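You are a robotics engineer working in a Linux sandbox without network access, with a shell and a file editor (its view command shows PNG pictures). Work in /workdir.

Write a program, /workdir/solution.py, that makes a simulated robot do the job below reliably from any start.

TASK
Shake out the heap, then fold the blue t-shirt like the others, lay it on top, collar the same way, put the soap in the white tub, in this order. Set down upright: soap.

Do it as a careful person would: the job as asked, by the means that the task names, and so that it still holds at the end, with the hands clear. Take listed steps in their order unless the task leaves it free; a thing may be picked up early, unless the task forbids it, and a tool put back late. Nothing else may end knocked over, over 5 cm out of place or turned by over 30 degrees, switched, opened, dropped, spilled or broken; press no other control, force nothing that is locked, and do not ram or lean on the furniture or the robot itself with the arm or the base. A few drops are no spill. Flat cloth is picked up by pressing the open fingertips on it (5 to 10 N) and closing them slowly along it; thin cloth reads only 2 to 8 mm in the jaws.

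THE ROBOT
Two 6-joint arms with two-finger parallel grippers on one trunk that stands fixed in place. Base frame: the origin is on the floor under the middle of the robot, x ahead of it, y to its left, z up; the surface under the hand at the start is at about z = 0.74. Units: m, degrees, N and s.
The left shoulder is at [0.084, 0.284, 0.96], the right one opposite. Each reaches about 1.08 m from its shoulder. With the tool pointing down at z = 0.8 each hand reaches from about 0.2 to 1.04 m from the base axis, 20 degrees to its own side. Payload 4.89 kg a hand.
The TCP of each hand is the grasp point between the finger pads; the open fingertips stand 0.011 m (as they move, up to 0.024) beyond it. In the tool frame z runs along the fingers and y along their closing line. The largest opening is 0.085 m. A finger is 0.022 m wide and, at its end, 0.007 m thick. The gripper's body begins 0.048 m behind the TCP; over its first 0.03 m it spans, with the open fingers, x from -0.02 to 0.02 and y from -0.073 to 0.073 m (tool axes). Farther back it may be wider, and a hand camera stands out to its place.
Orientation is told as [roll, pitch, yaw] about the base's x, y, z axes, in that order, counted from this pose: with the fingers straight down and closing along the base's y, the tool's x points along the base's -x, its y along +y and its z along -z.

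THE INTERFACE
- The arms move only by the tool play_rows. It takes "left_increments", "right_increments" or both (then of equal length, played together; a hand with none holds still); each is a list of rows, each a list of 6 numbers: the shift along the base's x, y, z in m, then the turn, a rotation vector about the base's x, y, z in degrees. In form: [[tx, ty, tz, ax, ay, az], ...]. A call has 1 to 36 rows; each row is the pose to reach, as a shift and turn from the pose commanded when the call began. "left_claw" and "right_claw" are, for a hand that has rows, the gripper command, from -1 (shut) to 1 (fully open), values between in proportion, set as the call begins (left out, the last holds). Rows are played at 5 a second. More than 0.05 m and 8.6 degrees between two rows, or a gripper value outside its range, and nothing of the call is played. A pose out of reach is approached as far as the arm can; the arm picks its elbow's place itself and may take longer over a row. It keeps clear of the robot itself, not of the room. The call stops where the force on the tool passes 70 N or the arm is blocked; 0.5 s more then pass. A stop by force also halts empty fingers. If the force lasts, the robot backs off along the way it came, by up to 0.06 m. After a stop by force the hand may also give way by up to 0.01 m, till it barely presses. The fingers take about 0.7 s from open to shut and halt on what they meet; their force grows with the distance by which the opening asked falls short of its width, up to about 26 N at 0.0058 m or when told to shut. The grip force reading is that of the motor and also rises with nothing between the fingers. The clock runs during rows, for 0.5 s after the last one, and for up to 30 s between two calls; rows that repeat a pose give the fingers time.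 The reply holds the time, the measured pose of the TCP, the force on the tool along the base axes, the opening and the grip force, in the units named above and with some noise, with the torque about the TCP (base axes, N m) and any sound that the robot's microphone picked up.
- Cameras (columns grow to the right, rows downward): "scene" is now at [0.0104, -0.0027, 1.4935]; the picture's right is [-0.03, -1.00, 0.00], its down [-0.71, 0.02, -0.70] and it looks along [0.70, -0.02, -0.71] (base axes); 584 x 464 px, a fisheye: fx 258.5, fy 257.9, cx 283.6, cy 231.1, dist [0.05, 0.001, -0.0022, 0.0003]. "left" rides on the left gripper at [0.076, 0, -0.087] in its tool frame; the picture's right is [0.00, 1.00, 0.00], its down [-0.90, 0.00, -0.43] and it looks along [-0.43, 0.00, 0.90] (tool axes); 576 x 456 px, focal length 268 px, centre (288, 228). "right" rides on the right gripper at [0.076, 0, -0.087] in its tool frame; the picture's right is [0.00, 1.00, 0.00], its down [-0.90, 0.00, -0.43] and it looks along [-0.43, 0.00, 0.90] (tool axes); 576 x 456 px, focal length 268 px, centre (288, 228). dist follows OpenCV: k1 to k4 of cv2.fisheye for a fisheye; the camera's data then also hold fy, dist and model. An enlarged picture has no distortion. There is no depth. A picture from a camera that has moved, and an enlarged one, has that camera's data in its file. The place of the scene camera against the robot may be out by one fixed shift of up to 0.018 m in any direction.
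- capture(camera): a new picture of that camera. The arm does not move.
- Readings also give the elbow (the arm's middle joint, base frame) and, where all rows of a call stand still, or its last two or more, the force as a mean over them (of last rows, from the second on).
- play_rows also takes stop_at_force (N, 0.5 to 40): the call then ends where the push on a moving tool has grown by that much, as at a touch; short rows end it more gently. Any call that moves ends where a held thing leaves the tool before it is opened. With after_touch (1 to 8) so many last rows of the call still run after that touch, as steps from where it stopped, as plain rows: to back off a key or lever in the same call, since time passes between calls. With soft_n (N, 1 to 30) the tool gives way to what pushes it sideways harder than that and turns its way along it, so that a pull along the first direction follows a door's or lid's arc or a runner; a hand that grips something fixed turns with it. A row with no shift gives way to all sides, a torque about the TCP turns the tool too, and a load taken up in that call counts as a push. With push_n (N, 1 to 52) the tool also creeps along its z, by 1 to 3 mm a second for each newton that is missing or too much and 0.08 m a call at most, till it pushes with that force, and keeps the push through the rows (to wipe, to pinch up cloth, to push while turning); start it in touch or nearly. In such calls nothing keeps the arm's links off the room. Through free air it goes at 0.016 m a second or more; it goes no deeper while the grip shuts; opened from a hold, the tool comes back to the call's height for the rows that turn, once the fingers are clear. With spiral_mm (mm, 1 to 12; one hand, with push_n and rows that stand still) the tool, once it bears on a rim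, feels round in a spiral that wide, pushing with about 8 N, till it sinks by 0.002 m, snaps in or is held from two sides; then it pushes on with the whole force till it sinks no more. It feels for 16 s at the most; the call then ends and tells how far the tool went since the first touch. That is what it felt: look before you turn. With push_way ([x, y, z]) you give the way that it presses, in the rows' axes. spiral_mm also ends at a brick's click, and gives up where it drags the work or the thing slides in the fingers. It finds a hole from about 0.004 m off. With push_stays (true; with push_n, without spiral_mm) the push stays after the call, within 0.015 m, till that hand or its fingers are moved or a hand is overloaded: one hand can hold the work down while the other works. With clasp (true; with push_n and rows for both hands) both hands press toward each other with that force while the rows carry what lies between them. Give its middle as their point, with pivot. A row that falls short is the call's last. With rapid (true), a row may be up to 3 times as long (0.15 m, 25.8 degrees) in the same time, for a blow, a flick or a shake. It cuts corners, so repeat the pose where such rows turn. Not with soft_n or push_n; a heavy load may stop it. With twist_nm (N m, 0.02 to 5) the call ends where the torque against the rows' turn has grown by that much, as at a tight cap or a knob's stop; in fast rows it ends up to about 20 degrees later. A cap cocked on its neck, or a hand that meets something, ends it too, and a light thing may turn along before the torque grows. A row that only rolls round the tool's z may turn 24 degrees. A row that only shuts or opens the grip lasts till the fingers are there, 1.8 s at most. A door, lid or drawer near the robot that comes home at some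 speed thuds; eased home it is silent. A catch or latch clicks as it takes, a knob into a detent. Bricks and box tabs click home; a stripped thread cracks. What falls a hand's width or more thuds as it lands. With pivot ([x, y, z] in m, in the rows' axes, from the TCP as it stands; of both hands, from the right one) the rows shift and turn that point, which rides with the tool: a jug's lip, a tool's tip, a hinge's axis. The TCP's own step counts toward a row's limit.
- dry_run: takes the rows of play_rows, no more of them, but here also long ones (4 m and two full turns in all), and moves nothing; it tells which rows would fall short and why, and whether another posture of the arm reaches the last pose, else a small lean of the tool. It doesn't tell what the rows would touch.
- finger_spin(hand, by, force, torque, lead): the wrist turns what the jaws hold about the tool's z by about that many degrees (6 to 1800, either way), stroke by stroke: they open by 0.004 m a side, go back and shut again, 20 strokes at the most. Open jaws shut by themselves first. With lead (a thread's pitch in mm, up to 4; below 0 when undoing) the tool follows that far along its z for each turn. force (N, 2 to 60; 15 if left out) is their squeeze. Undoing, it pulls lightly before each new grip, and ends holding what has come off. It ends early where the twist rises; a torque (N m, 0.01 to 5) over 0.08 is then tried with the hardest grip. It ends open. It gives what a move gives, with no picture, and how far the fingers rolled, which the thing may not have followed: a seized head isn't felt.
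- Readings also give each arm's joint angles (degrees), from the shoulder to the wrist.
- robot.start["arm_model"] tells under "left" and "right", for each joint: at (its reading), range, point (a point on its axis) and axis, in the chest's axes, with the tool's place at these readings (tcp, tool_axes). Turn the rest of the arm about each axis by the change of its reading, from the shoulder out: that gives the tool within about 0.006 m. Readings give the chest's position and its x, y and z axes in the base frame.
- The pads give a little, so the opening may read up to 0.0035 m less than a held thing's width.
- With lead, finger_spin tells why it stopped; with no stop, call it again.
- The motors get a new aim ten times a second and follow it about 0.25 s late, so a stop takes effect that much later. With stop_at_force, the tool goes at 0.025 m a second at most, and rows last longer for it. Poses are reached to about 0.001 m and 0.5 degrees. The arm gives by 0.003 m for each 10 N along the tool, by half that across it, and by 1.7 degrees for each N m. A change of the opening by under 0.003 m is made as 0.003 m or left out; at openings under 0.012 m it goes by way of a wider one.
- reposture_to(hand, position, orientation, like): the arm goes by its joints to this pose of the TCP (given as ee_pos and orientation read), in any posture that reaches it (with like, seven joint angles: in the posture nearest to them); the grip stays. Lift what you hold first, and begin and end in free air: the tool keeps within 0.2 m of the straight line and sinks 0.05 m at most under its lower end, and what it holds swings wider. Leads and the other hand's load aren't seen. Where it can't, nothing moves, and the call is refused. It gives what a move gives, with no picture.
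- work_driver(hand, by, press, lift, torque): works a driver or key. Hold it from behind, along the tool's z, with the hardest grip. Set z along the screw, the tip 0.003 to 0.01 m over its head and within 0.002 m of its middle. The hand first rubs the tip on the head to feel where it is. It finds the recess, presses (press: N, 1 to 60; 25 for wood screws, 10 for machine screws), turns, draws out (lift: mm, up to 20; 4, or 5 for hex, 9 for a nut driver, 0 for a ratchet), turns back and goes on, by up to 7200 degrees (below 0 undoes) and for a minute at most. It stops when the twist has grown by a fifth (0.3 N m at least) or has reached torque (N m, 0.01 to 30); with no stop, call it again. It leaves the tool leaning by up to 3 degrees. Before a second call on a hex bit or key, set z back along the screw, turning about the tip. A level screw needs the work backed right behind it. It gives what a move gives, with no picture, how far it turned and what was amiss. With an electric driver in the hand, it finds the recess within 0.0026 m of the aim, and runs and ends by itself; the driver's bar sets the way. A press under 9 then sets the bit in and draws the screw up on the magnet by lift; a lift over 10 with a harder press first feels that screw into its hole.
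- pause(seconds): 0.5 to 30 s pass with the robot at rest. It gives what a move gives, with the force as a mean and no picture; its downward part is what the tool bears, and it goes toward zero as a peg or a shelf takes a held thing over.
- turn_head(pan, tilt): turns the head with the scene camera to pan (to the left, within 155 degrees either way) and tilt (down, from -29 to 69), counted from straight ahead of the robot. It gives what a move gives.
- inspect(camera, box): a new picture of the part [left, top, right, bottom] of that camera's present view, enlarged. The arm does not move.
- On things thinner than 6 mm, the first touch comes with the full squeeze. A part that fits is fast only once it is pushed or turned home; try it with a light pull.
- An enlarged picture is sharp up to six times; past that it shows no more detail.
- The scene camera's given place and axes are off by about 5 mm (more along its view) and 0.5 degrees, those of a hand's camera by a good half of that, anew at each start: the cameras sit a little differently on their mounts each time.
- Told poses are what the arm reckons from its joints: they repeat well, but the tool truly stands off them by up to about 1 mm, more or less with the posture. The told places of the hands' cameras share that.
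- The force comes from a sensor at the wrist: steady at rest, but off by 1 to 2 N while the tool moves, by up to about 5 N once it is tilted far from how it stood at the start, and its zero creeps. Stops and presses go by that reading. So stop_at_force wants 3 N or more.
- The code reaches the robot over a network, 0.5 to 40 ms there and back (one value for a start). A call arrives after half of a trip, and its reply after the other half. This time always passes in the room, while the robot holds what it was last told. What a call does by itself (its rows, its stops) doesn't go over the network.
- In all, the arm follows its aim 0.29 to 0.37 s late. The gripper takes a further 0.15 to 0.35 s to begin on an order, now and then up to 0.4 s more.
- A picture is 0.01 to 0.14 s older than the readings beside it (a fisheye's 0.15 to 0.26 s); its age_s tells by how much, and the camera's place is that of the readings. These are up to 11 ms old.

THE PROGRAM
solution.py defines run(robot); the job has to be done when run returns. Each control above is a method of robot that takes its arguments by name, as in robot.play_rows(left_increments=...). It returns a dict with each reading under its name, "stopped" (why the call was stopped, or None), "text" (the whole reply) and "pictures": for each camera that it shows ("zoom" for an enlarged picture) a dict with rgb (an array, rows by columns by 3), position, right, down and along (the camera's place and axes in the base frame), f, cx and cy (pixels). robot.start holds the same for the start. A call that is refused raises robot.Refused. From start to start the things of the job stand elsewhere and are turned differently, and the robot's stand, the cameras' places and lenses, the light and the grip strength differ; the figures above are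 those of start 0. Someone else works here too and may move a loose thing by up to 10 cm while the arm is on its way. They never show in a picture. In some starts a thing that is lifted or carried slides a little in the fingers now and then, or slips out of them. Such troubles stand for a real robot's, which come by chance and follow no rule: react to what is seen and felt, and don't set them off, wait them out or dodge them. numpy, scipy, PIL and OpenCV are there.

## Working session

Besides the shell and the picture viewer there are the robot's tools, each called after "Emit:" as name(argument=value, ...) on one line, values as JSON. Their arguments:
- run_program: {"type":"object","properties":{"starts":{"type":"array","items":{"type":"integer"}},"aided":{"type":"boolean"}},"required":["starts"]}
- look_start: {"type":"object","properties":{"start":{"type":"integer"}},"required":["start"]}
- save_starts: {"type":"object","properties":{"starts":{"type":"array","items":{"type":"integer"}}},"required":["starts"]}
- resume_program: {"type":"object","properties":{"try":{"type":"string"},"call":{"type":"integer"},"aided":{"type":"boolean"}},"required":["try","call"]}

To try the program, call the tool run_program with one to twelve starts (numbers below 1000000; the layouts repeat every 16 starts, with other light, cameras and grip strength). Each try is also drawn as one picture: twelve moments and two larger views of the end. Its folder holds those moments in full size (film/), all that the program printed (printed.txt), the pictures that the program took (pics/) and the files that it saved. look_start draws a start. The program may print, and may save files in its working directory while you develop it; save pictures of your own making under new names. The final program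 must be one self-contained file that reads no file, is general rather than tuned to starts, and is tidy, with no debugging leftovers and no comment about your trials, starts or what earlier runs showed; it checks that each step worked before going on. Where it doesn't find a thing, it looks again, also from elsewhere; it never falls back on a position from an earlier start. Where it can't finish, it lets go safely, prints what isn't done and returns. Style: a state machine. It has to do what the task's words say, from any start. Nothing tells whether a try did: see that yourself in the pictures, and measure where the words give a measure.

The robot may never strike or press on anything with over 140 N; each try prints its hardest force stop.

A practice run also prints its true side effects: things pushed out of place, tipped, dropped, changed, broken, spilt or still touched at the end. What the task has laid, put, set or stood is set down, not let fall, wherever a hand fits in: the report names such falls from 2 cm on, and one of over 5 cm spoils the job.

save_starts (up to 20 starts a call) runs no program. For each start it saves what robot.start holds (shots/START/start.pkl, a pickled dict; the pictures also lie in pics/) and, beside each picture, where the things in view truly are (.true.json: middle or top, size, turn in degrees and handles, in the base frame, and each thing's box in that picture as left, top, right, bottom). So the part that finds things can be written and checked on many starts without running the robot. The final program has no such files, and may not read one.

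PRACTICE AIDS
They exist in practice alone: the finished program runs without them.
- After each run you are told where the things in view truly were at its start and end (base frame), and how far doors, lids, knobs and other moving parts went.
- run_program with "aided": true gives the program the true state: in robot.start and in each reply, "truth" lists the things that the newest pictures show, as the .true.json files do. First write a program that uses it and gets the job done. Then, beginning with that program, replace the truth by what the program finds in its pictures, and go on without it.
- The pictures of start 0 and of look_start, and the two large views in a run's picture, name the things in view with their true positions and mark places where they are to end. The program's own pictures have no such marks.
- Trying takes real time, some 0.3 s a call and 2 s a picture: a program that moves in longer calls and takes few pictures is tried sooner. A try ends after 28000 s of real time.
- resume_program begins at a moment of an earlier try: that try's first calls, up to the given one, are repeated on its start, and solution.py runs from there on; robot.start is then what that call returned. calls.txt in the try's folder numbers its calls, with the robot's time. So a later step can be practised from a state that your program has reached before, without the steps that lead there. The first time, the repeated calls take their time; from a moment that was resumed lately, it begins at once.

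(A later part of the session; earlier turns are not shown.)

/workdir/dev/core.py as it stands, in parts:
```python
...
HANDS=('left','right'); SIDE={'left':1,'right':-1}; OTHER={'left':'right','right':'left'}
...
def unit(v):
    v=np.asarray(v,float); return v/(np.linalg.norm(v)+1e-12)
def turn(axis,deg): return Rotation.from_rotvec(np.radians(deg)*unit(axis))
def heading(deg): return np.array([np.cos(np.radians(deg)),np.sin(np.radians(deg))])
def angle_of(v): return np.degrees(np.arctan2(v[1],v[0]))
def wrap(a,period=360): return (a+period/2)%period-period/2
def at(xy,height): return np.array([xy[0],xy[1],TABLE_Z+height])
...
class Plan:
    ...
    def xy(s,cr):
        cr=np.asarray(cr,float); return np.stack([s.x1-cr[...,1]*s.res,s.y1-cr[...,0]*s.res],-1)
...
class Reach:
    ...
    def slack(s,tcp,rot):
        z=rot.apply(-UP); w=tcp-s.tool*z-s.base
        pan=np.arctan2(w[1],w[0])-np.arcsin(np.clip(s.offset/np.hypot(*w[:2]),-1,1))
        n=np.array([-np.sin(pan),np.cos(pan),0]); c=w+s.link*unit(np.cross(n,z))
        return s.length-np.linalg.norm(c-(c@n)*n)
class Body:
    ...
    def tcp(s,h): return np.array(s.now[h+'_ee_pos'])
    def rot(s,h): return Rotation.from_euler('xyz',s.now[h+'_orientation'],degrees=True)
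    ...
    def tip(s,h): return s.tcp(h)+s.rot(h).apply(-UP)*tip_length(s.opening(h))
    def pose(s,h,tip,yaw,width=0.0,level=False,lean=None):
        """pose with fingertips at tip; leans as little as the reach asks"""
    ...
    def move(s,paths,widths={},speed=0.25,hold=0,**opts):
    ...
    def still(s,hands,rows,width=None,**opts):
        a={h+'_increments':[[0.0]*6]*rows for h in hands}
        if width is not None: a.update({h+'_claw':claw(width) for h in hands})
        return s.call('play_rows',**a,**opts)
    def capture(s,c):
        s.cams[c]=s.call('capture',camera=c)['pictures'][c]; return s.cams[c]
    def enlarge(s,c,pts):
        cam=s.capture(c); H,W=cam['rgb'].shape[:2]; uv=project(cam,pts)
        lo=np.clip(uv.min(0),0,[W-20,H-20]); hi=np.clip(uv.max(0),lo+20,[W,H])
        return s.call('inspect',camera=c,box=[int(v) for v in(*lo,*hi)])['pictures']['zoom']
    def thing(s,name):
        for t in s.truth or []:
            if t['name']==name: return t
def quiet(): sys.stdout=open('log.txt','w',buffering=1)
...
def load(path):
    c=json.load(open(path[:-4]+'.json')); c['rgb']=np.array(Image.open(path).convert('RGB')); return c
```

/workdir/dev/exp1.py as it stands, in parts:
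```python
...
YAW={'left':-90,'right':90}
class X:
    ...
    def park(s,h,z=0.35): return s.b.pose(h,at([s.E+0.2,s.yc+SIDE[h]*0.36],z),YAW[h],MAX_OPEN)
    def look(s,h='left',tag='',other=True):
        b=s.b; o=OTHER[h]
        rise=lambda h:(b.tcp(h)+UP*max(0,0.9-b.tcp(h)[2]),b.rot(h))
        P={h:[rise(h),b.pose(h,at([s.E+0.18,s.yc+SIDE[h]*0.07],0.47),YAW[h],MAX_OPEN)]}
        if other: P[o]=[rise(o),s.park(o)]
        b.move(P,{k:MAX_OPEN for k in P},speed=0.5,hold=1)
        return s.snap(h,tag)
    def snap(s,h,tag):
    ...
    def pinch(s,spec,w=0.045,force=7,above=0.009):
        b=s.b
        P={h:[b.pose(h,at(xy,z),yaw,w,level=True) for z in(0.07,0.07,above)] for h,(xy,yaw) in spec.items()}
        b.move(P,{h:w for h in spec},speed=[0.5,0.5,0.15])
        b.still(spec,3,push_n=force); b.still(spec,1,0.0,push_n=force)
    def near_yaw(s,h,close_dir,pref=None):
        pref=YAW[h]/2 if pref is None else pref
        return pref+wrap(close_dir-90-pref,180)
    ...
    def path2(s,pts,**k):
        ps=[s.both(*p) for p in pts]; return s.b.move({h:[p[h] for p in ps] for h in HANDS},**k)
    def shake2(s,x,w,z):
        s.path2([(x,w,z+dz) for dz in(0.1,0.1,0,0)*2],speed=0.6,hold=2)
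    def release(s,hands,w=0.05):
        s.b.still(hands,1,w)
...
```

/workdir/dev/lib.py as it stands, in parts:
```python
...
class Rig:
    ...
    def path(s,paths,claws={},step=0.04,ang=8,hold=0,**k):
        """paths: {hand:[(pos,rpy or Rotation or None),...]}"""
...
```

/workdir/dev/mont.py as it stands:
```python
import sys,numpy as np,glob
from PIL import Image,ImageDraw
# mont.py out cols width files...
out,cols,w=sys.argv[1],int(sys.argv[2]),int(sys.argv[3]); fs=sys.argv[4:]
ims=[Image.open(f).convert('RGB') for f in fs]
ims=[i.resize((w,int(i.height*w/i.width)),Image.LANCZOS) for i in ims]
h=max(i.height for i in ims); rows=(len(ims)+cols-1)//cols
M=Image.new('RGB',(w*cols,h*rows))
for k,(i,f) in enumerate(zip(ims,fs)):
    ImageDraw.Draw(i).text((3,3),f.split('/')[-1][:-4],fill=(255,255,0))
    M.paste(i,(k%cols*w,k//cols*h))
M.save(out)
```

```bash
cd /workdir; cat > dev/exp2.py <<'E'
from exp1 import *
def perp(u): return np.array([-u[1],u[0]])
class Y(X):
    def outline(s,pl):
        cs,_=cv2.findContours(pl.mask.astype(np.uint8),cv2.RETR_EXTERNAL,cv2.CHAIN_APPROX_NONE); return pl.xy(max(cs,key=len)[:,0])
    def points(s,pl): return np.stack([pl.X[pl.mask],pl.Y[pl.mask]],-1)
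    def level_yaw(s,h,xy,yaw):
        "nearest yaw at which the level pinch is in reach"
        for d in sorted(range(-90,91,5),key=abs):
            p,r=s.b.pose(h,at(xy,0.07),yaw+d,0.04,level=True)
            if s.b.reach[h].slack(p,r)>0.012 and r.apply(UP)[2]>np.cos(np.radians(28)): return yaw+d
        return yaw
    def grab(s,spec,w=0.04,force=7):
        spec={h:(p,s.level_yaw(h,p,y)) for h,(p,y) in spec.items()}; print('grab',spec)
        s.pinch(spec,w=w,force=force); s.yaw.update({h:y for h,(p,y) in spec.items()})
    def side_view(s,tag,pts):
        c=s.b.enlarge('scene',pts); s.k+=1; Image.fromarray(c['rgb']).save('v%02d_%s.png'%(s.k,tag))
    def hand_view(s,h,tag):
        c=s.b.capture(h); s.k+=1; Image.fromarray(c['rgb']).save('v%02d_%s.png'%(s.k,tag))
    def arc(s,h,a,b,height,lean=0,end=0.012,yaw=None):
        d=unit(np.r_[b-a,0]); ax=np.cross(d,UP); out=[]
        for t in np.linspace(0,1,7)[1:]:
            f=(1-np.cos(np.pi*t))/2; f=0.5*f+0.5*t
            y=s.yaw[h] if yaw is None else s.yaw[h]+(yaw-s.yaw[h])*t
            out.append(s.b.pose(h,at(a+(b-a)*f,height*np.sin(np.pi*t)+end*t),y,lean=turn(ax,-lean*t)))
        return out
    def up(s,h,z=0.08): return (s.b.tcp(h)+UP*z,s.b.rot(h))
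def relay(s,pl):
    b=s.b; E=s.E; nk=np.array(s.t['neck'][:2]); edge=s.outline(pl); pts=s.points(pl); sh={}
    for h in HANDS:
        e=edge[(edge[:,1]-nk[1])*SIDE[h]>0]; e=e[np.abs(np.linalg.norm(e-nk,axis=1)-0.115).argmin()]
        sh[h]=e+0.012*unit(pts[np.linalg.norm(pts-e,axis=1)<0.03].mean(0)-e)
    s.grab({h:(sh[h],YAW[h]) for h in HANDS}); w=np.linalg.norm(sh['left']-sh['right'])
    b.move({h:[s.up(h)] for h in HANDS})
    s.path2([(E+0.0,w-0.01,0.48)],speed=0.3); s.shake2(E+0.0,w-0.01,0.48)
    s.path2([(E+0.0,w+0.06,0.48)],stop_at_force=3); w=b.tip('left')[1]-b.tip('right')[1]-0.008; print('width',w)
    s.side_view('hang',[at([E,s.yc+dy],z) for dy in(-0.25,0.25) for z in(0,0.55)])
    s.path2([(E-0.04,w,0.47),(E-0.04,w,0.3),(E+0.15,w,0.12),(E+0.44,w,0.04),(E+0.445,w,0.008)])
    s.release(HANDS); return s.look(tag='flat')
def frame(s):
    c=np.array(s.t['own_corners'])[:,:2]; nk=np.array(s.t['neck'][:2]); O=c[:2].mean(0); u=unit(nk-O); v=perp(u)
    hem=sorted(c[:2],key=lambda p:-p[1]); tip=sorted(c[2:],key=lambda p:-p[1])
    return O,u,v,dict(zip(HANDS,hem)),dict(zip(HANDS,tip))
def sleeves(s,pl,half=0.1025):
    b=s.b; O,u,v,hem,tip=frame(s); pts=s.points(pl); spec={}; goal={}
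    for h in HANDS:
        sd=SIDE[h]; near=pts[np.linalg.norm(pts-tip[h],axis=1)<0.05]; inw=unit(near.mean(0)-tip[h])
        spec[h]=(tip[h]+0.022*inw,s.near_yaw(h,angle_of(v),0))
        goal[h]=O+0.345*u+sd*(2*half-0.257+0.035)*v
    s.grab(spec)
    for h in HANDS:
        b.move({h:s.arc(h,spec[h][0],goal[h],0.09,lean=20,yaw=angle_of(u))},speed=0.2)
        s.side_view('sleeve_'+h,[at(O+a*u+c*v,0) for a in(0,0.5) for c in(-0.25,0.25)])
        s.release([h],0.03); b.move({h:[s.up(h),s.park(h)]},speed=0.5)
    pl=s.look(tag='sleeves')
    spec={h:(hem[h]+0.022*u-SIDE[h]*0.012*v,s.near_yaw(h,angle_of(v),0)) for h in HANDS}
    s.grab(spec,w=0.035)
    b.move({h:s.arc(h,spec[h][0],O+0.022*u+SIDE[h]*(2*half-0.157+0.022)*v,0.035,lean=0) for h in HANDS},speed=0.15)
    s.side_view('hems',[at(O+a*u+c*v,0) for a in(0,0.5) for c in(-0.25,0.25)])
    s.release(HANDS,0.025); return s.look(tag='strip'),O,u,v
def halve(s,pl,O,u,v):
    b=s.b; pts=s.points(pl); U=(pts-O)@u; V=(pts-O)@v; spec={}; goal={}
    print('strip',[(a,V[abs(U-a)<0.005].min().round(3),V[abs(U-a)<0.005].max().round(3)) for a in(0.03,0.1,0.2,0.3,0.4)],U.min(),U.max())
    for h in HANDS:
        c=SIDE[h]*0.08; top=U[abs(V-c)<0.004].max()-0.018
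        spec[h]=(O+top*u+c*v,YAW[h]+angle_of(u)); goal[h]=O+(U.max()-top+0.012)*u+c*v
    s.grab(spec)
    b.move({h:s.arc(h,spec[h][0],goal[h],0.15,lean=0,end=0.018) for h in HANDS},speed=0.2)
    s.side_view('half',[at(O+a*u+c*v,0) for a in(0,0.5) for c in(-0.25,0.25)])
    s.release(HANDS,0.03); return s.look(tag='packet')
def transfer(s,pl,O,u,v,pile):
    b=s.b; h='left'; pts=s.points(pl); U=(pts-O)@u; V=(pts-O)@v
    c=(V.min()+V.max())/2; near=U[abs(V-c)<0.01].min(); L=U.max()-near; print('packet',L,V.max()-V.min())
    p=O+(near+0.02)*u+c*v; s.grab({h:(p,90+angle_of(u))},w=0.06,force=9)
    y0=s.yaw[h]; a=heading(pile['yaw']+90); P=np.array(pile['centre'][:2]); y1=angle_of(a)-90
    b.move({h:[b.pose(h,at(p+0.03*u,0.1),y0),b.pose(h,at(p+0.12*u,L-0.02),y0),b.pose(h,at(p+0.18*u,L+0.07),y0)]},speed=0.15)
    s.side_view('lifted',[at(p+0.18*u+[0,d],z) for d in(-0.17,0.17) for z in(0,0.35)])
    n=P-0.122*a
    b.move({h:[b.pose(h,at((p+0.18*u+n)/2,L+0.07),(y0+y1)/2),b.pose(h,at(n+0.01*a,L+0.06),y1)]},speed=0.15,hold=3)
    s.side_view('over',[at(n+[0,d],z) for d in(-0.17,0.17) for z in(0,0.35)])
    R=L-0.03
    b.move({h:[b.pose(h,at(n+d*a,0.045+z),y1) for d,z in((0.02,R-0.01),(0.07,R-0.045),(R-0.05,0.065),(R,0.018))]},speed=0.12)
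    s.release([h],0.04)
    b.move({h:[s.up(h),b.pose(h,at(P+[0,-0.03],0.36),-90,MAX_OPEN)]},{h:MAX_OPEN},speed=0.4,hold=2)
    s.hand_view(h,'pile'); print(b.thing('blue t-shirt'))
def run(robot):
    quiet(); s=Y(robot); b=s.b; s.E=0.5; s.yc=0.045; s.yaw=dict(YAW)
    pile=dict(centre=[0.67,0.42],yaw=-90)
    b.capture('left'); pile=b.thing('folded red t-shirt') or pile; print(pile)
    pl=s.snap('left','start'); pile=b.thing('folded red t-shirt') or pile; print(pile)
    pl=relay(s,pl); pl,O,u,v=sleeves(s,pl); pl=halve(s,pl,O,u,v); transfer(s,pl,O,u,v,pile)
E
cat > solution.py <<'E'
import sys; sys.path.insert(0,'/workdir/dev')
from exp2 import run
E
python - <<'E'
import sys; sys.path.insert(0,'/workdir/dev')
import exp2,glob,json
for f in glob.glob('/workdir/shots/4/pics/*.true.json'):
    t=json.load(open(f)); t=t if isinstance(t,list) else t['things']
    print(f,[(x['name'],x['centre'],x.get('yaw')) for x in t if 'red t' in x['name']])
E
sed -n 40,45p runs/009_start4/calls.txt
```

```text
/workdir/shots/4/pics/000_scene.true.json []
/workdir/shots/4/pics/000_right.true.json []
/workdir/shots/4/pics/000_left.true.json []
40 65.3 s play_rows
41 67.8 s play_rows
42 67.8 s capture
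43 67.9 s inspect
44 70.1 s play_rows
45 71.3 s play_rows
```

```bash
cd /workdir; sed -i 's/centre=\[0.67,0.42\],yaw=-90/centre=[0.68,0.43],yaw=-88/' dev/exp2.py
```

```text
(no output)
```

Emit:
resume_program(try="009_start4", call=43, aided=true)

```text
start 4: the program ran to its end; ended at 182 s after 66 calls; force stops 0; side effects: none; picture: runs/010_start4/film.png
truly, at the start (base frame, m): blue t-shirt middle [0.747, 0.01, 0.775], its own corners (two of the hem, then the upper outer ends) [[0.828, 0.005, 0.742], [0.752, -0.013, 0.741], [0.73, 0.108, 0.741], [0.808, -0.063, 0.743]], the middle of its top edge [0.656, 0.063, 0.741], 17% lying open; soap middle [0.943, 0.281, 0.772], turned 53.0 degrees; wash tub top [0.706, -0.36, 0.744], turned -68.0 degrees; white tub middle [0.706, -0.36, 0.777], turned -68.0 degrees
truly, at the end (base frame, m): blue t-shirt middle [0.641, 0.297, 0.776], its own corners (two of the hem, then the upper outer ends) [[0.611, 0.412, 0.79], [0.63, 0.451, 0.789], [0.636, 0.261, 0.765], [0.631, 0.249, 0.753]], the middle of its top edge [0.676, 0.152, 0.742], 31% lying open; soap middle [0.943, 0.281, 0.772], turned 53.0 degrees; wash tub top [0.706, -0.36, 0.744], turned -68.0 degrees; folded red t-shirt middle [0.677, 0.43, 0.775], turned -83.0 degrees; white tub middle [0.706, -0.36, 0.777], turned -68.0 degrees; folded white t-shirt middle [0.687, 0.438, 0.754], turned -85.0 degrees; t-shirt tray middle [0.681, 0.431, 0.746], turned -84.0 degrees
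```

```bash
cd /workdir; ls runs/010_start4; python dev/mont.py dev/v/m.png 4 450 runs/010_start4/v*.png; cut -c1-230 runs/010_start4/log.txt
```

```text
calls.txt
film
film.png
log.txt
pics
printed.txt
solution.py
v01_start.pkl
v01_start.png
v02_hang.png
v03_flat.pkl
v03_flat.png
v04_sleeve_left.png
v05_sleeve_right.png
v06_sleeves.pkl
v06_sleeves.png
v07_hems.png
v08_strip.pkl
v08_strip.png
v09_half.png
v10_packet.pkl
v10_packet.png
v11_lifted.png
v12_over.png
v13_pile.png
{'centre': [0.68, 0.43], 'yaw': -88}
look 1 start ([[0.501, 0.188, 0.755], [0.544, -0.109, 0.751], [0.888, -0.171, 0.754], [0.807, 0.282, 0.741]], [0.979, 0.076, 0.742], 0.85)
{'centre': [0.68, 0.43], 'yaw': -88}
grab {'left': (array([0.92687661, 0.17416764]), -90), 'right': (array([ 0.96689007, -0.03596528]), 70)}
#4 t70.8 r4 l[0.9267,0.1747,0.7713][0.0,0.1,-89.9] F[0.2,0.2,0.1] o0.0405 g0.1 r[0.9636,-0.0449,0.7683][0.0,-27.0,70.3] F[-1.8,0.7,0.6] o0.0399 g0.0
#5 t72.0 r5 l[0.927,0.1744,0.7647][0.1,0.0,-89.9] F[-0.1,0.0,3.1] o0.0405 g0.1 r[0.9646,-0.0425,0.7662][0.0,-27.0,70.3] F[-2.0,-1.0,6.0] o0.0399 g0.7
#6 t77.6 r30 l[0.9273,0.1748,0.7664][0.2,-0.1,-89.9] F[-1.0,0.8,6.7] o0.0044 g4.5 r[0.9645,-0.042,0.7677][-0.1,-27.2,69.9] F[-2.9,1.1,6.5] o0.0027 g23.8
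#7 t78.8 r7 l[0.9263,0.1743,0.8421][0.1,-0.1,-89.9] F[0.2,-0.1,0.4] o0.0036 g3.3 r[0.9647,-0.0429,0.8429][0.0,-27.0,69.8] F[-2.0,0.4,0.5] o0.0027 g23.6
#8 t82.5 r16 l[0.5015,0.1468,1.2432][0.1,-0.1,-89.9] F[-0.1,-0.1,-0.4] o0.0036 g3.8 r[0.5009,-0.0562,1.2436][0.1,0.1,70.1] F[0.3,0.2,-0.4] o0.0027 g24.2
#9 t86.0 r16 l[0.4992,0.1469,1.245][-0.2,0.2,-90.4] F[0.6,0.0,-0.1] o0.0036 g3.2 r[0.5,-0.0581,1.2447][0.1,0.1,70.1] F[0.5,-0.1,-0.5] o0.0027 g23.9
#10 t87.6 r8 l[0.4995,0.1606,1.244][-0.2,0.1,-89.9] F[-0.1,-1.4,-0.1] o0.0036 g3.6 r[0.4999,-0.0708,1.2442][0.1,0.0,70.1] F[0.1,1.7,-1.1] o0.0027 g23.8 stopped in row 1 (left hand): the force on the tool changed by as much as was 
width 0.22342747062800006
#13 t92.3 r24 l[0.9437,0.1576,0.7724][3.0,-1.0,-90.0] F[-0.1,-0.2,1.4] o0.0036 g4.1 r[0.9406,-0.0687,0.7715][-6.5,-6.0,70.2] F[-0.4,1.1,-0.2] o0.0027 g23.9
#14 t94.8 r10 l[0.9438,0.1575,0.7723][3.2,-1.0,-90.0] F[0.8,0.1,0.3] o0.0508 g0.2 r[0.9403,-0.0686,0.7713][-6.5,-6.0,70.2] F[-0.2,0.0,-0.2] o0.05 g0.1
#15 t98.2 r8 l[0.6799,0.1149,1.2208][-0.1,0.1,-90.0] F[0.0,0.1,0.7] o0.0852 g0.1 r[0.7002,-0.3154,1.103][-0.2,-0.3,90.0] F[0.3,0.2,-0.2] o0.0852 g0.2
look 3 flat ([[0.523, 0.212, 0.745], [0.516, -0.11, 0.751], [0.83, -0.156, 0.76], [0.842, 0.266, 0.743]], [0.971, 0.046, 0.742], 0.86)
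grab {'left': (array([0.84423029, 0.24411334]), np.float64(-0.6344788203229683)), 'right': (array([ 0.84635547, -0.14128611]), np.float64(-0.6344788203229683))}
#18 t101.2 r7 l[0.8443,0.2451,0.7711][-0.1,-0.1,-0.8] F[0.5,0.1,0.6] o0.0405 g0.0 r[0.8459,-0.1405,0.7702][-0.1,0.1,-0.4] F[0.9,-0.6,-0.5] o0.0408 g0.0
#19 t103.4 r10 l[0.8443,0.2449,0.7645][-0.2,-0.1,-0.8] F[0.8,0.8,2.8] o0.0405 g0.2 r[0.8474,-0.141,0.7657][-0.2,-0.1,-0.6] F[0.0,-1.3,7.5] o0.0393 g1.7
#20 t109.0 r35 l[0.8448,0.2444,0.7661][0.0,-0.2,-0.9] F[-0.1,-1.5,5.9] o0.0036 g6.0 r[0.8472,-0.1413,0.7671][-0.1,0.1,-0.5] F[-1.3,-0.7,8.2] o0.0048 g24.0
#21 t112.0 r18 l[0.8614,0.0238,0.772][16.0,-6.0,0.3] F[0.4,1.2,0.5] o0.0036 g5.4
#24 t113.5 r8 l[0.8612,0.0238,0.772][15.9,-6.0,0.2] F[0.2,1.1,0.2] o0.0296 g0.0
#25 t115.7 r11 l[0.6991,0.4058,1.1011][0.4,-0.4,-90.1] F[-0.1,0.5,0.3] o0.0296 g0.0
#26 t118.8 r16 r[0.8578,0.0683,0.7735][-8.3,-16.2,-2.4] F[0.2,-1.9,4.9] o0.0048 g23.8
#29 t122.4 r20 r[0.8578,0.0694,0.7738][-8.4,-16.4,-2.4] F[0.8,0.0,0.3] o0.0299 g0.1
#30 t125.3 r7 r[0.7001,-0.316,1.0975][0.1,0.2,89.9] F[0.1,0.0,-0.4] o0.0299 g0.1
#31 t127.8 r2 l[0.6795,0.1144,1.2207][0.0,0.2,-90.2] F[0.4,0.7,0.3] o0.0852 g0.0 r[0.7002,-0.3151,1.1006][0.2,0.2,89.8] F[0.5,-0.2,-0.3] o0.0852 g0.0
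look 6 sleeves ([[0.556, 0.19, 0.742], [0.58, -0.093, 0.751], [0.846, 0.054, 0.76], [0.863, 0.03, 0.753]], [0.971, 0.044, 0.742], 0.49)
grab {'left': (array([0.54486577, 0.19975712]), np.float64(-0.6344788203229683)), 'right': (array([ 0.53813153, -0.09824435]), np.float64(-0.6344788203229683))}
#34 t130.7 r3 l[0.5458,0.2008,0.7719][-0.2,-0.3,-0.8] F[0.2,0.4,0.4] o0.0352 g0.1 r[0.5378,-0.0979,0.7711][-0.3,-0.2,-0.6] F[0.4,0.1,0.1] o0.0355 g0.0
#35 t131.9 r5 l[0.546,0.2009,0.7644][-0.2,-0.3,-0.8] F[0.1,0.3,1.8] o0.0352 g0.0 r[0.5377,-0.0979,0.7636][-0.3,-0.2,-0.6] F[0.2,0.1,0.0] o0.0355 g0.0
#36 t133.7 r9 l[0.546,0.2005,0.7652][-0.3,-0.5,-0.2] F[1.3,0.2,6.8] o0.0003 g24.2 r[0.5377,-0.0979,0.7636][-0.3,-0.2,-0.6] F[-1.4,-0.4,7.2] o0.0 g19.6
#37 t135.7 r9 l[0.5418,0.1203,0.773][0.3,0.2,-0.8] F[0.1,0.5,0.8] o0.0 g17.6 r[0.5407,-0.0194,0.773][0.2,0.0,-0.6] F[0.6,-0.4,0.5] o0.0 g19.8
#40 t137.4 r6 l[0.5418,0.1205,0.7731][0.3,0.2,-0.8] F[0.3,0.4,0.8] o0.0248 g0.0 r[0.5406,-0.0195,0.7732][0.2,-0.1,-0.6] F[0.4,-0.5,0.1] o0.0248 g0.1
#41 t140.7 r6 l[0.6801,0.1154,1.2215][0.0,-0.1,-89.9] F[0.0,0.0,0.0] o0.0852 g0.0 r[0.7001,-0.3152,1.1009][-0.1,0.2,90.0] F[0.6,-0.1,-0.2] o0.0852 g0.0
look 8 strip ([[0.546, 0.138, 0.756], [0.572, -0.084, 0.75], [0.846, 0.054, 0.76], [0.863, 0.029, 0.753]], [0.971, 0.044, 0.742], 0.48)
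strip [(0.03, np.float64(-0.106), np.float64(0.111)), (0.1, np.float64(-0.123), np.float64(0.096)), (0.2, np.float64(-0.08), np.float64(0.083)), (0.3, np.float64(-0.084), np.float64(0.083)), (0.4, np.float64(-0.087), np.float64(0.
grab {'left': (array([0.94853493, 0.12625369]), np.float64(-90.63447882032297)), 'right': (array([ 0.96797153, -0.03397137]), np.float64(69.36552117967703))}
#44 t143.6 r5 l[0.9474,0.1345,0.7691][0.1,-20.9,-90.7] F[0.4,-0.6,1.7] o0.0399 g0.3 r[0.9643,-0.0428,0.7677][-0.1,-27.0,69.6] F[-2.3,0.0,1.3] o0.0399 g0.6
#45 t144.8 r7 l[0.9475,0.1332,0.7661][0.1,-20.9,-90.7] F[0.7,0.4,3.7] o0.0399 g0.5 r[0.965,-0.0409,0.7666][0.0,-27.0,69.6] F[-3.0,-0.6,4.4] o0.0399 g0.8
#46 t150.4 r30 l[0.9473,0.1324,0.7677][0.4,-20.9,-90.8] F[-0.4,-0.4,7.2] o0.0053 g6.5 r[0.9648,-0.0404,0.7677][-0.1,-27.2,69.6] F[-3.0,-0.7,7.6] o0.0024 g23.8
#47 t154.6 r24 l[0.5798,0.13,0.7791][0.0,0.1,-90.6] F[1.4,-0.4,4.3] o0.0048 g5.8 r[0.556,-0.0294,0.7779][-0.1,0.1,69.4] F[1.4,0.6,0.7] o0.002 g23.5
#50 t156.7 r10 l[0.5798,0.1297,0.7791][0.2,-0.1,-90.6] F[0.3,-0.1,1.2] o0.0296 g0.1 r[0.556,-0.0294,0.7779][0.0,0.1,69.4] F[0.7,0.2,-0.1] o0.0299 g0.0
#51 t158.7 r6 l[0.6795,0.1147,1.2194][-0.3,0.1,-90.1] F[-0.1,0.3,-0.1] o0.0848 g0.1 r[0.6995,-0.3156,1.1001][0.0,0.0,90.0] F[0.7,0.2,-0.5] o0.0852 g0.1
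look 10 packet ([[0.546, 0.16, 0.764], [0.573, -0.095, 0.75], [0.689, 0.045, 0.75], [0.649, 0.035, 0.76]], [0.598, 0.037, 0.766], 0.28)
packet 0.23033305273798418 0.2607348430751323
grab {'left': (array([0.54247061, 0.03023565]), np.float64(89.36552117967703))}
#54 t162.6 r8 l[0.5427,0.0309,0.7669][-0.2,0.4,89.2] F[0.2,0.7,1.6] o0.06 g0.2
#55 t163.8 r9 l[0.5431,0.0309,0.7641][-0.5,0.4,89.3] F[0.3,0.6,6.4] o0.0604 g1.3
#56 t165.4 r14 l[0.5436,0.0306,0.7691][-0.4,0.2,89.4] F[0.6,1.6,10.0] o0.002 g23.7
#57 t168.6 r19 l[0.7208,0.0287,1.0603][0.0,0.1,89.3] F[-0.1,0.0,-0.9] o0.002 g23.7
#60 t174.6 r23 l[0.5688,0.4255,1.0541][-0.1,0.0,-88.0] F[0.4,-0.8,-0.4] o0.0024 g23.5
#63 t178.6 r17 l[0.7578,0.4331,0.8277][0.3,0.0,-87.9] F[0.2,0.2,0.3] o0.0024 g24.2
#64 t180.0 r5 l[0.7579,0.4332,0.8275][0.3,0.0,-87.9] F[-0.1,0.5,0.5] o0.0405 g0.1
#65 t182.1 r2 l[0.6802,0.3997,1.1111][0.1,0.0,-89.8] F[0.6,-0.2,0.4] o0.0852 g0.1
{'name': 'blue t-shirt', 'centre': [0.641, 0.297, 0.776], 'corners': [[0.51, 0.322, 0.747], [0.606, 0.127, 0.747], [0.752, 0.191, 0.758], [0.75, 0.453, 0.797]], 'top_z': 0.842, 'own_corners': [[0.611, 0.412, 0.79], [0.63, 0.451, 0
```

View /workdir/dev/v/m.png

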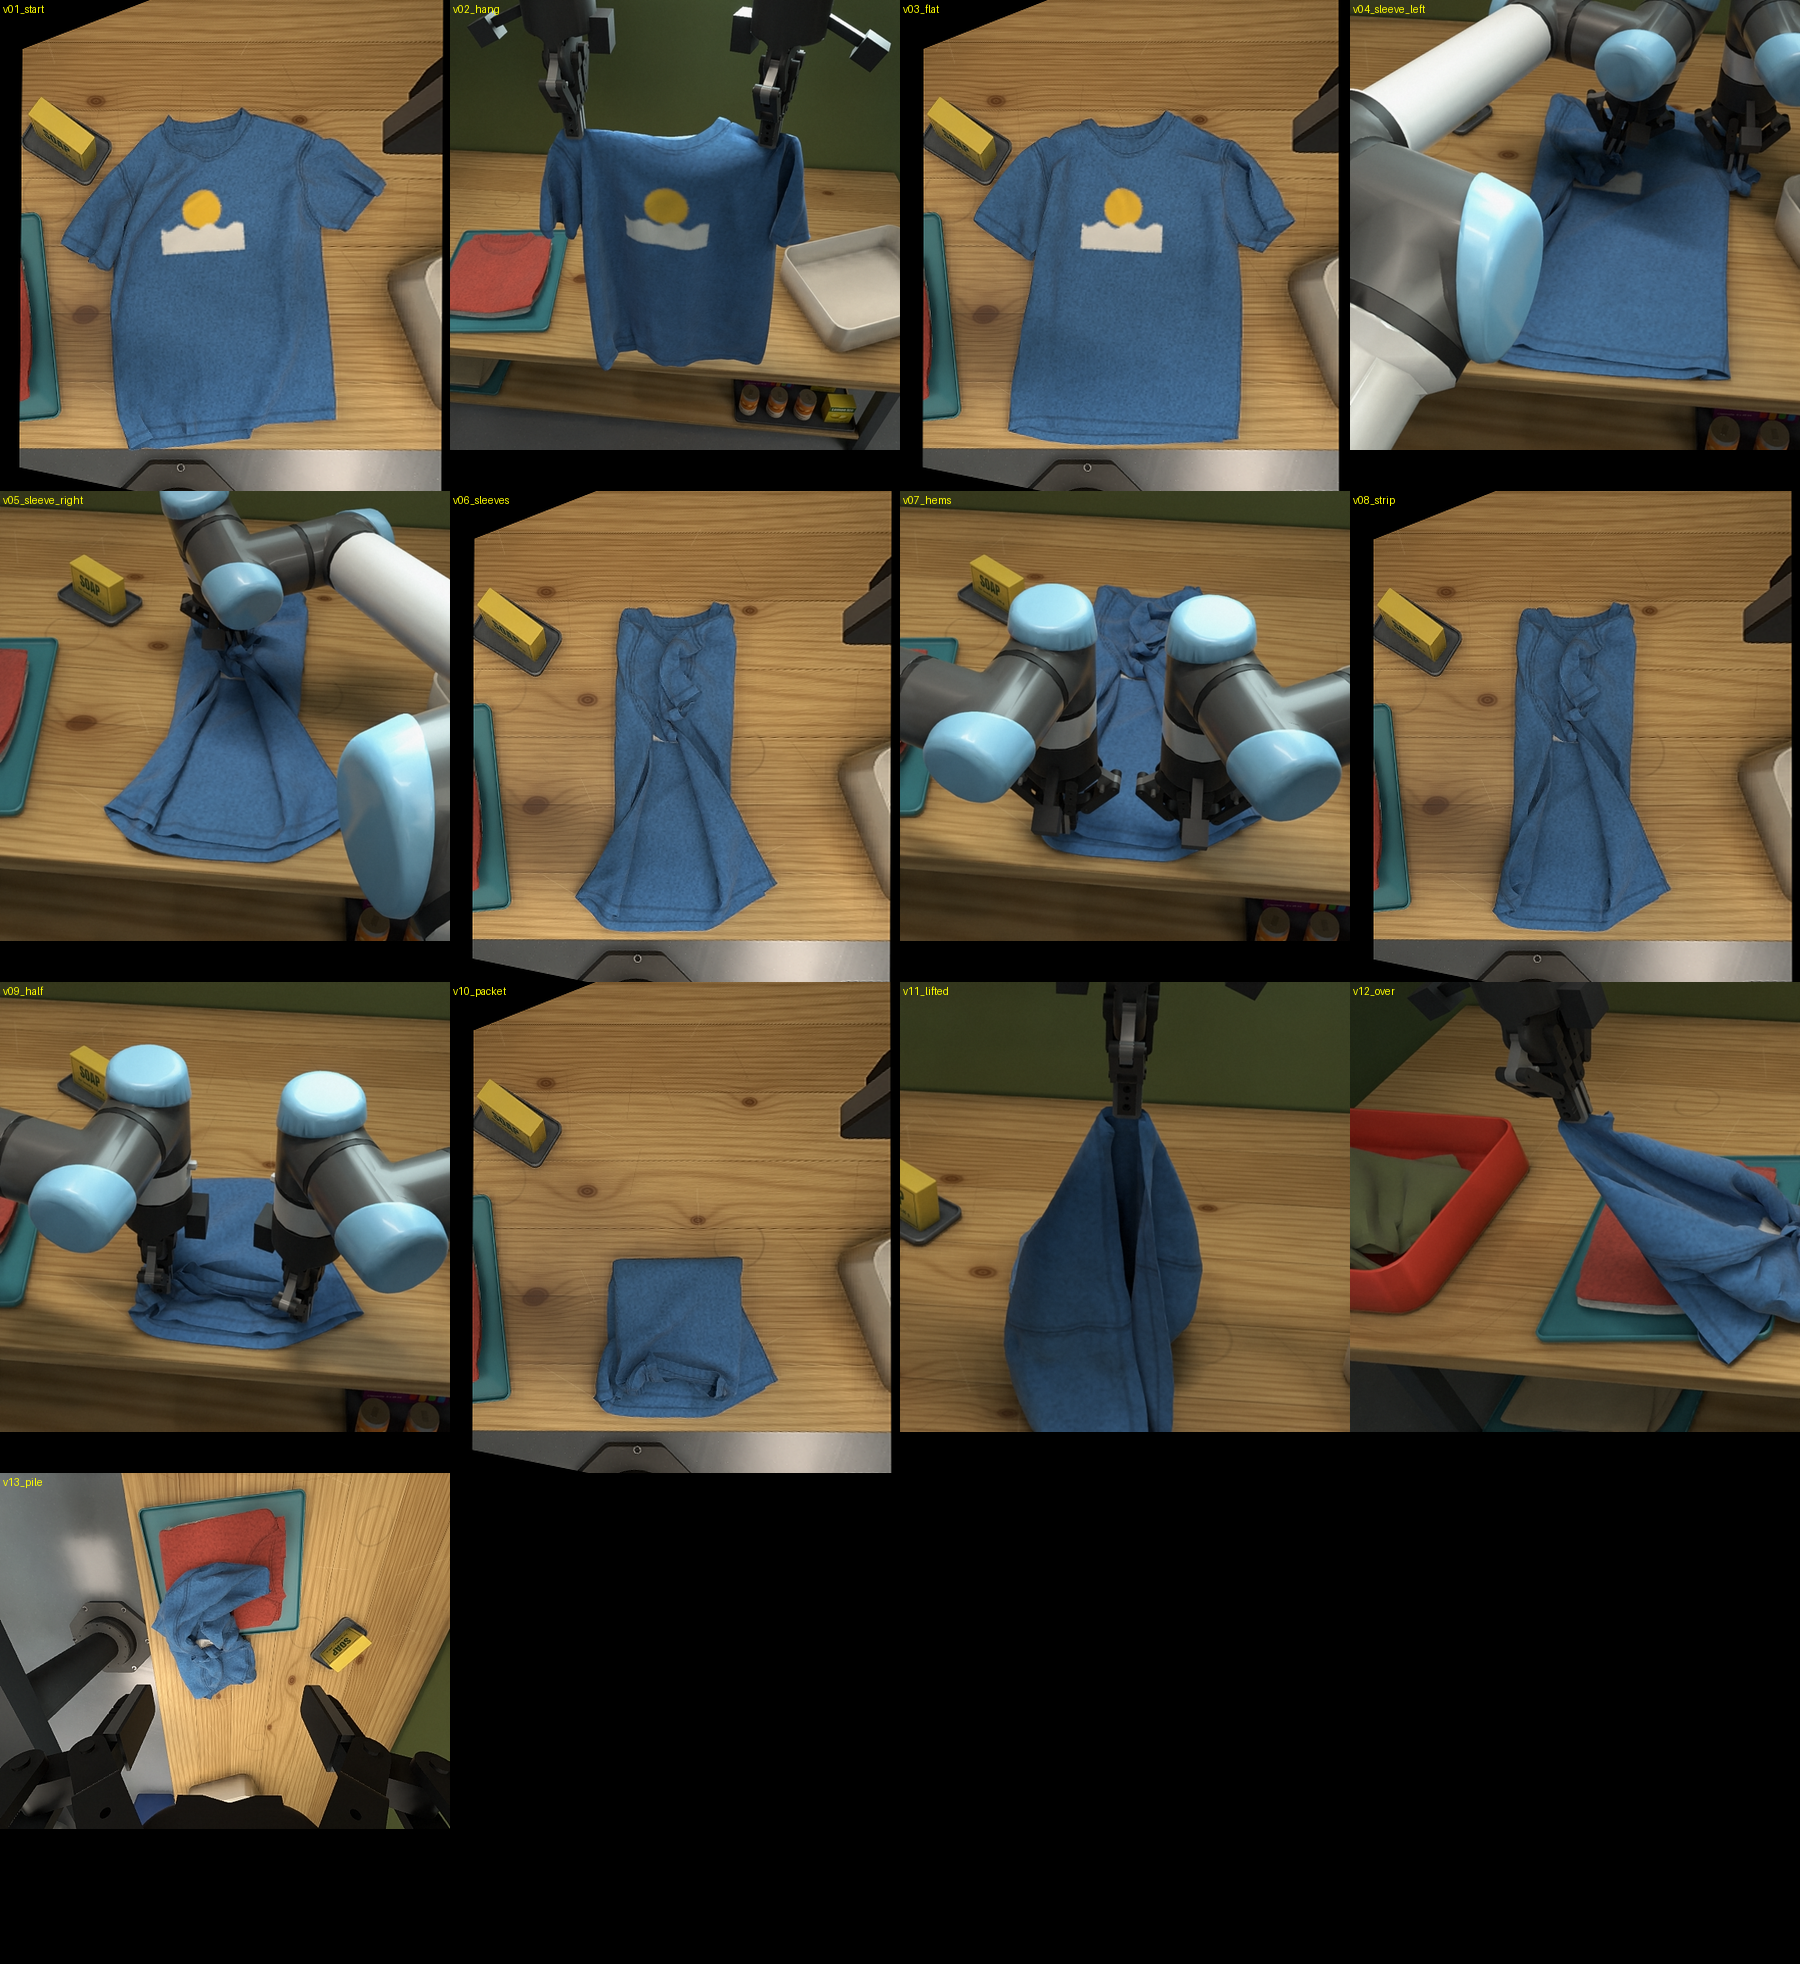

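```bash
cd /workdir; sed -n 56,63p runs/010_start4/calls.txt; cat > dev/exp3.py <<'E'
from exp2 import *
class Z(Y):
    def nip(s,spec,w=0.04,force=7,scoop=0):
        "spec: hand -> (xy, inward direction, preferred yaw)"
        b=s.b; P={}
        for h,(xy,inw,pref) in spec.items():
            y=s.level_yaw(h,xy,s.near_yaw(h,angle_of(inw),pref)); s.yaw[h]=y
            lean=turn(np.cross(np.r_[inw,0],UP),scoop) if scoop else None
            P[h]=[b.pose(h,at(xy,z),y,w,level=True,lean=lean) for z in(0.08,0.08,0.008+0.5*w*np.sin(np.radians(scoop)))]
        b.move(P,{h:w for h in spec},speed=[0.5,0.5,0.2])
        b.still(spec,3,push_n=force); b.still(spec,1,0.0,push_n=force)
    def comb(s,dirs,w=0.03,far=0.03):
        b=s.b; s.release(list(dirs),w)
        b.move({h:[(b.tcp(h)+np.r_[d*far,0.006],b.rot(h)),(b.tcp(h)+np.r_[d*(far+0.02),0.08],b.rot(h))] for h,d in dirs.items()},speed=[0.1,0.25])
    def width(s,pl,O,u,v,us):
        pts=s.points(pl); U=(pts-O)@u; V=(pts-O)@v
        print('widths',[(a,float(V[abs(U-a)<0.005].min().round(3)),float(V[abs(U-a)<0.005].max().round(3))) for a in us],U.min(),U.max(),s.t['top_z'])
def side(s,pl,h,F,half=0.106):
    b=s.b; O,u,v=F[:3]; _,_,_,hem,tip=frame(s); pts=s.points(pl); o=OTHER[h]; sd=SIDE[h]
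    inw=unit(pts[np.linalg.norm(pts-tip[h],axis=1)<0.05].mean(0)-tip[h])
    P={h:tip[h]+0.022*inw,o:hem[h]+0.022*u-sd*0.012*v}
    s.nip({k:(p,-sd*v,0) for k,p in P.items()},w=0.036)
    mirror=lambda p:p-2*((p-O)@v-sd*half)*v
    b.move({h:s.arc(h,P[h],mirror(P[h]),0.06,lean=30,end=0.014),o:s.arc(o,P[o],mirror(P[o]),0.028,lean=30,end=0.012)},{k:0 for k in HANDS},speed=0.15,hold=1)
    s.side_view('side_'+h,[at(O+a*u+c*v,0) for a in(0,0.5) for c in(-0.25,0.25)])
    s.comb({k:-sd*v for k in HANDS},w=0.025)
    pl=s.look(tag='side_'+h); s.width(pl,O,u,v,(0.02,0.1,0.2,0.3,0.4)); return pl
def halve(s,pl,F):
    b=s.b; O,u,v=F[:3]; pts=s.points(pl); U=(pts-O)@u; V=(pts-O)@v; P={}
    line=(np.percentile(U,0.3)+U.max())/2+0.004
    for h in HANDS:
        c=SIDE[h]*0.078; P[h]=O+(U[abs(V-c)<0.004].max()-0.016)*u+c*v
    s.nip({h:(P[h],-u,YAW[h]) for h in HANDS})
    mirror=lambda p:p-2*((p-O)@u-line+0.006)*u
    b.move({h:s.arc(h,P[h],mirror(P[h]),0.13,lean=40,end=0.022,yaw=YAW[h]+angle_of(u)) for h in HANDS},{k:0 for k in HANDS},speed=0.2,hold=1)
    s.side_view('half',[at(O+a*u+c*v,0) for a in(0,0.5) for c in(-0.25,0.25)])
    s.comb({k:-u for k in HANDS},w=0.025)
    pl=s.look(tag='packet'); s.width(pl,O,u,v,(0.02,0.06,0.1,0.15,0.2)); return pl
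def grip_sides(s,pl,a,hands,back=0.04):
    "a: towards the open end; hands: (hand on the left of a, hand on its right)"
    pts=s.points(pl); n=perp(a); A=pts@a; N=pts@n; end=np.percentile(A,99.5); L=end-np.percentile(A,0.5); band=abs(A-(end-back))<0.011; spec={}
    for h,sg in zip(hands,(1,-1)):
        e=(N[band]*sg).max(); spec[h]=((end-back)*a+sg*(e-0.017)*n,-sg*n,s.pref[h])
    s.nip(spec,w=0.05,force=9,scoop=10); s.sg=dict(zip(hands,(1,-1)))
    s.span=np.linalg.norm(spec['left'][0]-spec['right'][0]); s.a0=angle_of(a); s.y0=dict(s.yaw)
    return (spec['left'][0]+spec['right'][0])/2,L-back
def hold(s,c,ang,z,lean=25):
    n=heading(ang+90)
    return {h:s.b.pose(h,at(c+sg*n*(s.span/2+0.003),z),s.y0[h]+ang-s.a0,lean=turn(np.cross(np.r_[-sg*n,0],UP),lean)) for h,sg in s.sg.items()}
def go(s,keys,**k):
    ps=[hold(s,*p) for p in keys]; return s.b.move({h:[p[h] for p in ps] for h in HANDS},{h:0 for h in HANDS},**k)
def lay(fold,ang,R,z0):
    a=heading(ang)
    return [(fold+d*a,ang,z0+z) for d,z in((0.0,R+0.03),(0.01,R),(0.06,R-0.03),(R-0.06,0.075),(R-0.015,0.035),(R,0.02))]
def spread(s,ang):
    n=heading(ang+90); s.comb({h:sg*n for h,sg in s.sg.items()},w=0.035,far=0.03)
def run(robot):
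    quiet(); s=Z(robot); b=s.b; s.E=E=0.5; s.yc=0.045; s.yaw=dict(YAW)
    pl=s.snap('left','start'); F=frame(s); O,u,v=F[:3]
    for h in HANDS: pl=side(s,pl,h,F)
    pl=halve(s,pl,F)
    s.pref={'left':0,'right':0}
    c,R=grip_sides(s,pl,-u,('right','left')); a0=s.a0; mid=np.array([E+0.17,s.yc])
    go(s,[(c+0.02*u,a0,0.06),(c+0.1*u,a0,R-0.04),(c+0.14*u,a0,R+0.05)],speed=0.15,hold=1)
    s.side_view('lifted',[at(c+0.14*u+[0,d],z) for d in(-0.17,0.17) for z in(0,0.35)])
    a1=a0+wrap(90-a0); fold=mid-0.12*heading(a1)
    go(s,[(mid,(a0+a1)/2,R+0.05)]+lay(fold,a1,R,0),speed=0.15); spread(s,a1)
    pl=s.look(tag='turned'); print(s.t['top_z'])
    s.pref={'left':90,'right':90}
    c,R=grip_sides(s,pl,heading(90),('left','right')); d=-heading(90)
    go(s,[(c+0.02*d,90,0.06),(c+0.1*d,90,R-0.04),(c+0.14*d,90,R+0.09)],speed=0.15)
    P=np.array([0.677,0.43]); a2=7; fold=P-0.122*heading(a2)
    go(s,[(np.array([E+0.08,s.yc+0.1]),30,R+0.09),(fold,a2,R+0.09)],speed=0.15,hold=2)
    s.side_view('over',[at(fold+[0,d],z) for d in(-0.17,0.17) for z in(0,0.35)])
    go(s,lay(fold,a2,R,0.045),speed=0.12); s.side_view('laid',[at(P+[e,d],0.1) for d in(-0.2,0.2) for e in(-0.17,0.17)]); spread(s,a2)
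    h='left'; b.move({h:[s.up(h),b.pose(h,at(P+[0,0.02],0.36),-90,MAX_OPEN)],'right':[s.up('right'),s.park('right')]},{h:MAX_OPEN},speed=0.4,hold=2)
    s.side_view('end',[at(P+[e,d],0.05) for d in(-0.17,0.17) for e in(-0.17,0.17)])
    cam=b.enlarge(h,[at(P+[e,d],0.05) for d in(-0.17,0.17) for e in(-0.17,0.17)]); Image.fromarray(cam['rgb']).save('v99_pile.png'); print(b.thing('blue t-shirt'))
E
sed -i 's/exp2/exp3/' solution.py; cd dev; python -c "import exp3"
```

```text
56 92.3 s play_rows
57 94.8 s play_rows
58 98.2 s play_rows
59 98.2 s capture
60 98.2 s inspect
61 101.2 s play_rows
62 103.4 s play_rows
63 109.0 s play_rows
```

Emit:
resume_program(try="010_start4", call=60, aided=true)

```text
start 4: the program crashed; ended at 116 s after 13 calls; force stops 0; side effects: none; picture: runs/011_start4/film.png
truly, at the start (base frame, m): blue t-shirt middle [0.747, 0.01, 0.775], its own corners (two of the hem, then the upper outer ends) [[0.828, 0.005, 0.742], [0.752, -0.013, 0.741], [0.73, 0.108, 0.741], [0.808, -0.063, 0.743]], the middle of its top edge [0.656, 0.063, 0.741], 17% lying open; soap middle [0.943, 0.281, 0.772], turned 53.0 degrees; wash tub top [0.706, -0.36, 0.744], turned -68.0 degrees; white tub middle [0.706, -0.36, 0.777], turned -68.0 degrees
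truly, at the end (base frame, m): blue t-shirt middle [0.764, 0.023, 0.746], its own corners (two of the hem, then the upper outer ends) [[0.525, 0.086, 0.753], [0.513, -0.101, 0.751], [0.83, -0.156, 0.759], [0.839, 0.064, 0.761]], the middle of its top edge [0.97, 0.046, 0.742], 70% lying open; soap middle [0.943, 0.281, 0.772], turned 53.0 degrees; wash tub top [0.706, -0.36, 0.744], turned -68.0 degrees; small dish middle [0.943, 0.281, 0.745], turned 58.0 degrees; folded red t-shirt middle [0.677, 0.43, 0.775], turned -83.0 degrees; white tub middle [0.706, -0.36, 0.777], turned -68.0 degrees; folded white t-shirt middle [0.687, 0.438, 0.754], turned -85.0 degrees; t-shirt tray middle [0.681, 0.431, 0.746], turned -84.0 degrees
Traceback (most recent call last):
  File "/workdir/dev/exp3.py", line 60, in run
    for h in HANDS: pl=side(s,pl,h,F)
                       ~~~~^^^^^^^^^^
  File "/workdir/dev/exp3.py", line 27, in side
    pl=s.look(tag='side_'+h); s.width(pl,O,u,v,(0.02,0.1,0.2,0.3,0.4)); return pl
                              ~~~~~~~^^^^^^^^^^^^^^^^^^^^^^^^^^^^^^^^^
  File "/workdir/dev/exp3.py", line 17, in width
    print('widths',[(a,float(V[abs(U-a)<0.005].min().round(3)),float(V[abs(U-a)<0.005].max().round(3))) for a in us],U.min(),U.max(),s.t['top_z'])
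                             ~~~~~~~~~~~~~~~~~~~~~^^
ValueError: zero-size array to reduction operation minimum which has no identity
```

```bash
cd /workdir; python dev/mont.py dev/v/m.png 4 450 runs/011_start4/v*.png; cut -c1-200 runs/011_start4/log.txt
```

```text
look 1 start ([[0.523, 0.212, 0.745], [0.516, -0.11, 0.751], [0.83, -0.156, 0.76], [0.842, 0.266, 0.743]], [0.971, 0.046, 0.742], 0.86)
#3 t101.1 r3 l[0.8442,0.245,0.7709][-0.1,0.1,-0.7] F[0.5,0.2,0.4] o0.036 g0.1 r[0.5451,0.2006,0.7698][0.0,0.1,-0.7] F[0.6,-0.2,-0.6] o0.0367 g0.0
#4 t102.3 r4 l[0.8443,0.2448,0.7656][-0.1,0.0,-0.7] F[0.2,0.6,1.9] o0.036 g0.3 r[0.5451,0.2003,0.7645][-0.1,0.0,-0.8] F[-1.2,0.0,8.2] o0.0372 g0.9
#5 t107.9 r27 l[0.8443,0.2442,0.766][-0.2,-0.4,-0.8] F[1.3,0.1,5.9] o0.0036 g7.4 r[0.5457,0.2001,0.7661][-0.1,0.0,-0.8] F[-1.2,-1.3,7.7] o0.0036 g23.8
#6 t112.0 r20 l[0.8403,0.0516,0.772][28.9,-2.4,-0.6] F[-0.6,1.7,0.5] o0.0032 g6.8 r[0.5427,0.1019,0.7679][30.2,-0.1,-0.2] F[-2.0,0.4,1.7] o0.0036 g23.6
#9 t113.7 r7 l[0.8403,0.0516,0.7722][28.9,-2.4,-0.6] F[-0.4,1.8,0.6] o0.0252 g0.1 r[0.5428,0.1015,0.7693][30.2,-0.1,-0.2] F[-1.7,0.1,3.7] o0.026 g0.0
#10 t114.9 r5 l[0.8384,0.0225,0.7772][28.7,-2.5,-0.7] F[-0.1,1.8,-0.5] o0.0252 g0.1 r[0.5426,0.062,0.8105][30.2,-0.1,-0.3] F[-2.0,0.5,0.5] o0.0257 g0.1 left hand out of reach, approached as far as the
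#11 t116.4 r2 l[0.8367,0.0236,0.8263][28.4,-3.1,-0.7] F[-0.1,1.6,-0.3] o0.0852 g0.0 r[0.543,0.0617,0.8553][30.3,0.0,-0.4] F[-2.3,0.8,0.7] o0.0852 g0.0 left hand out of reach, approached as far as the 
look 3 side_left ([[0.525, 0.086, 0.753], [0.513, -0.101, 0.751], [0.83, -0.156, 0.759], [0.839, 0.064, 0.761]], [0.97, 0.046, 0.742], 0.7)
```

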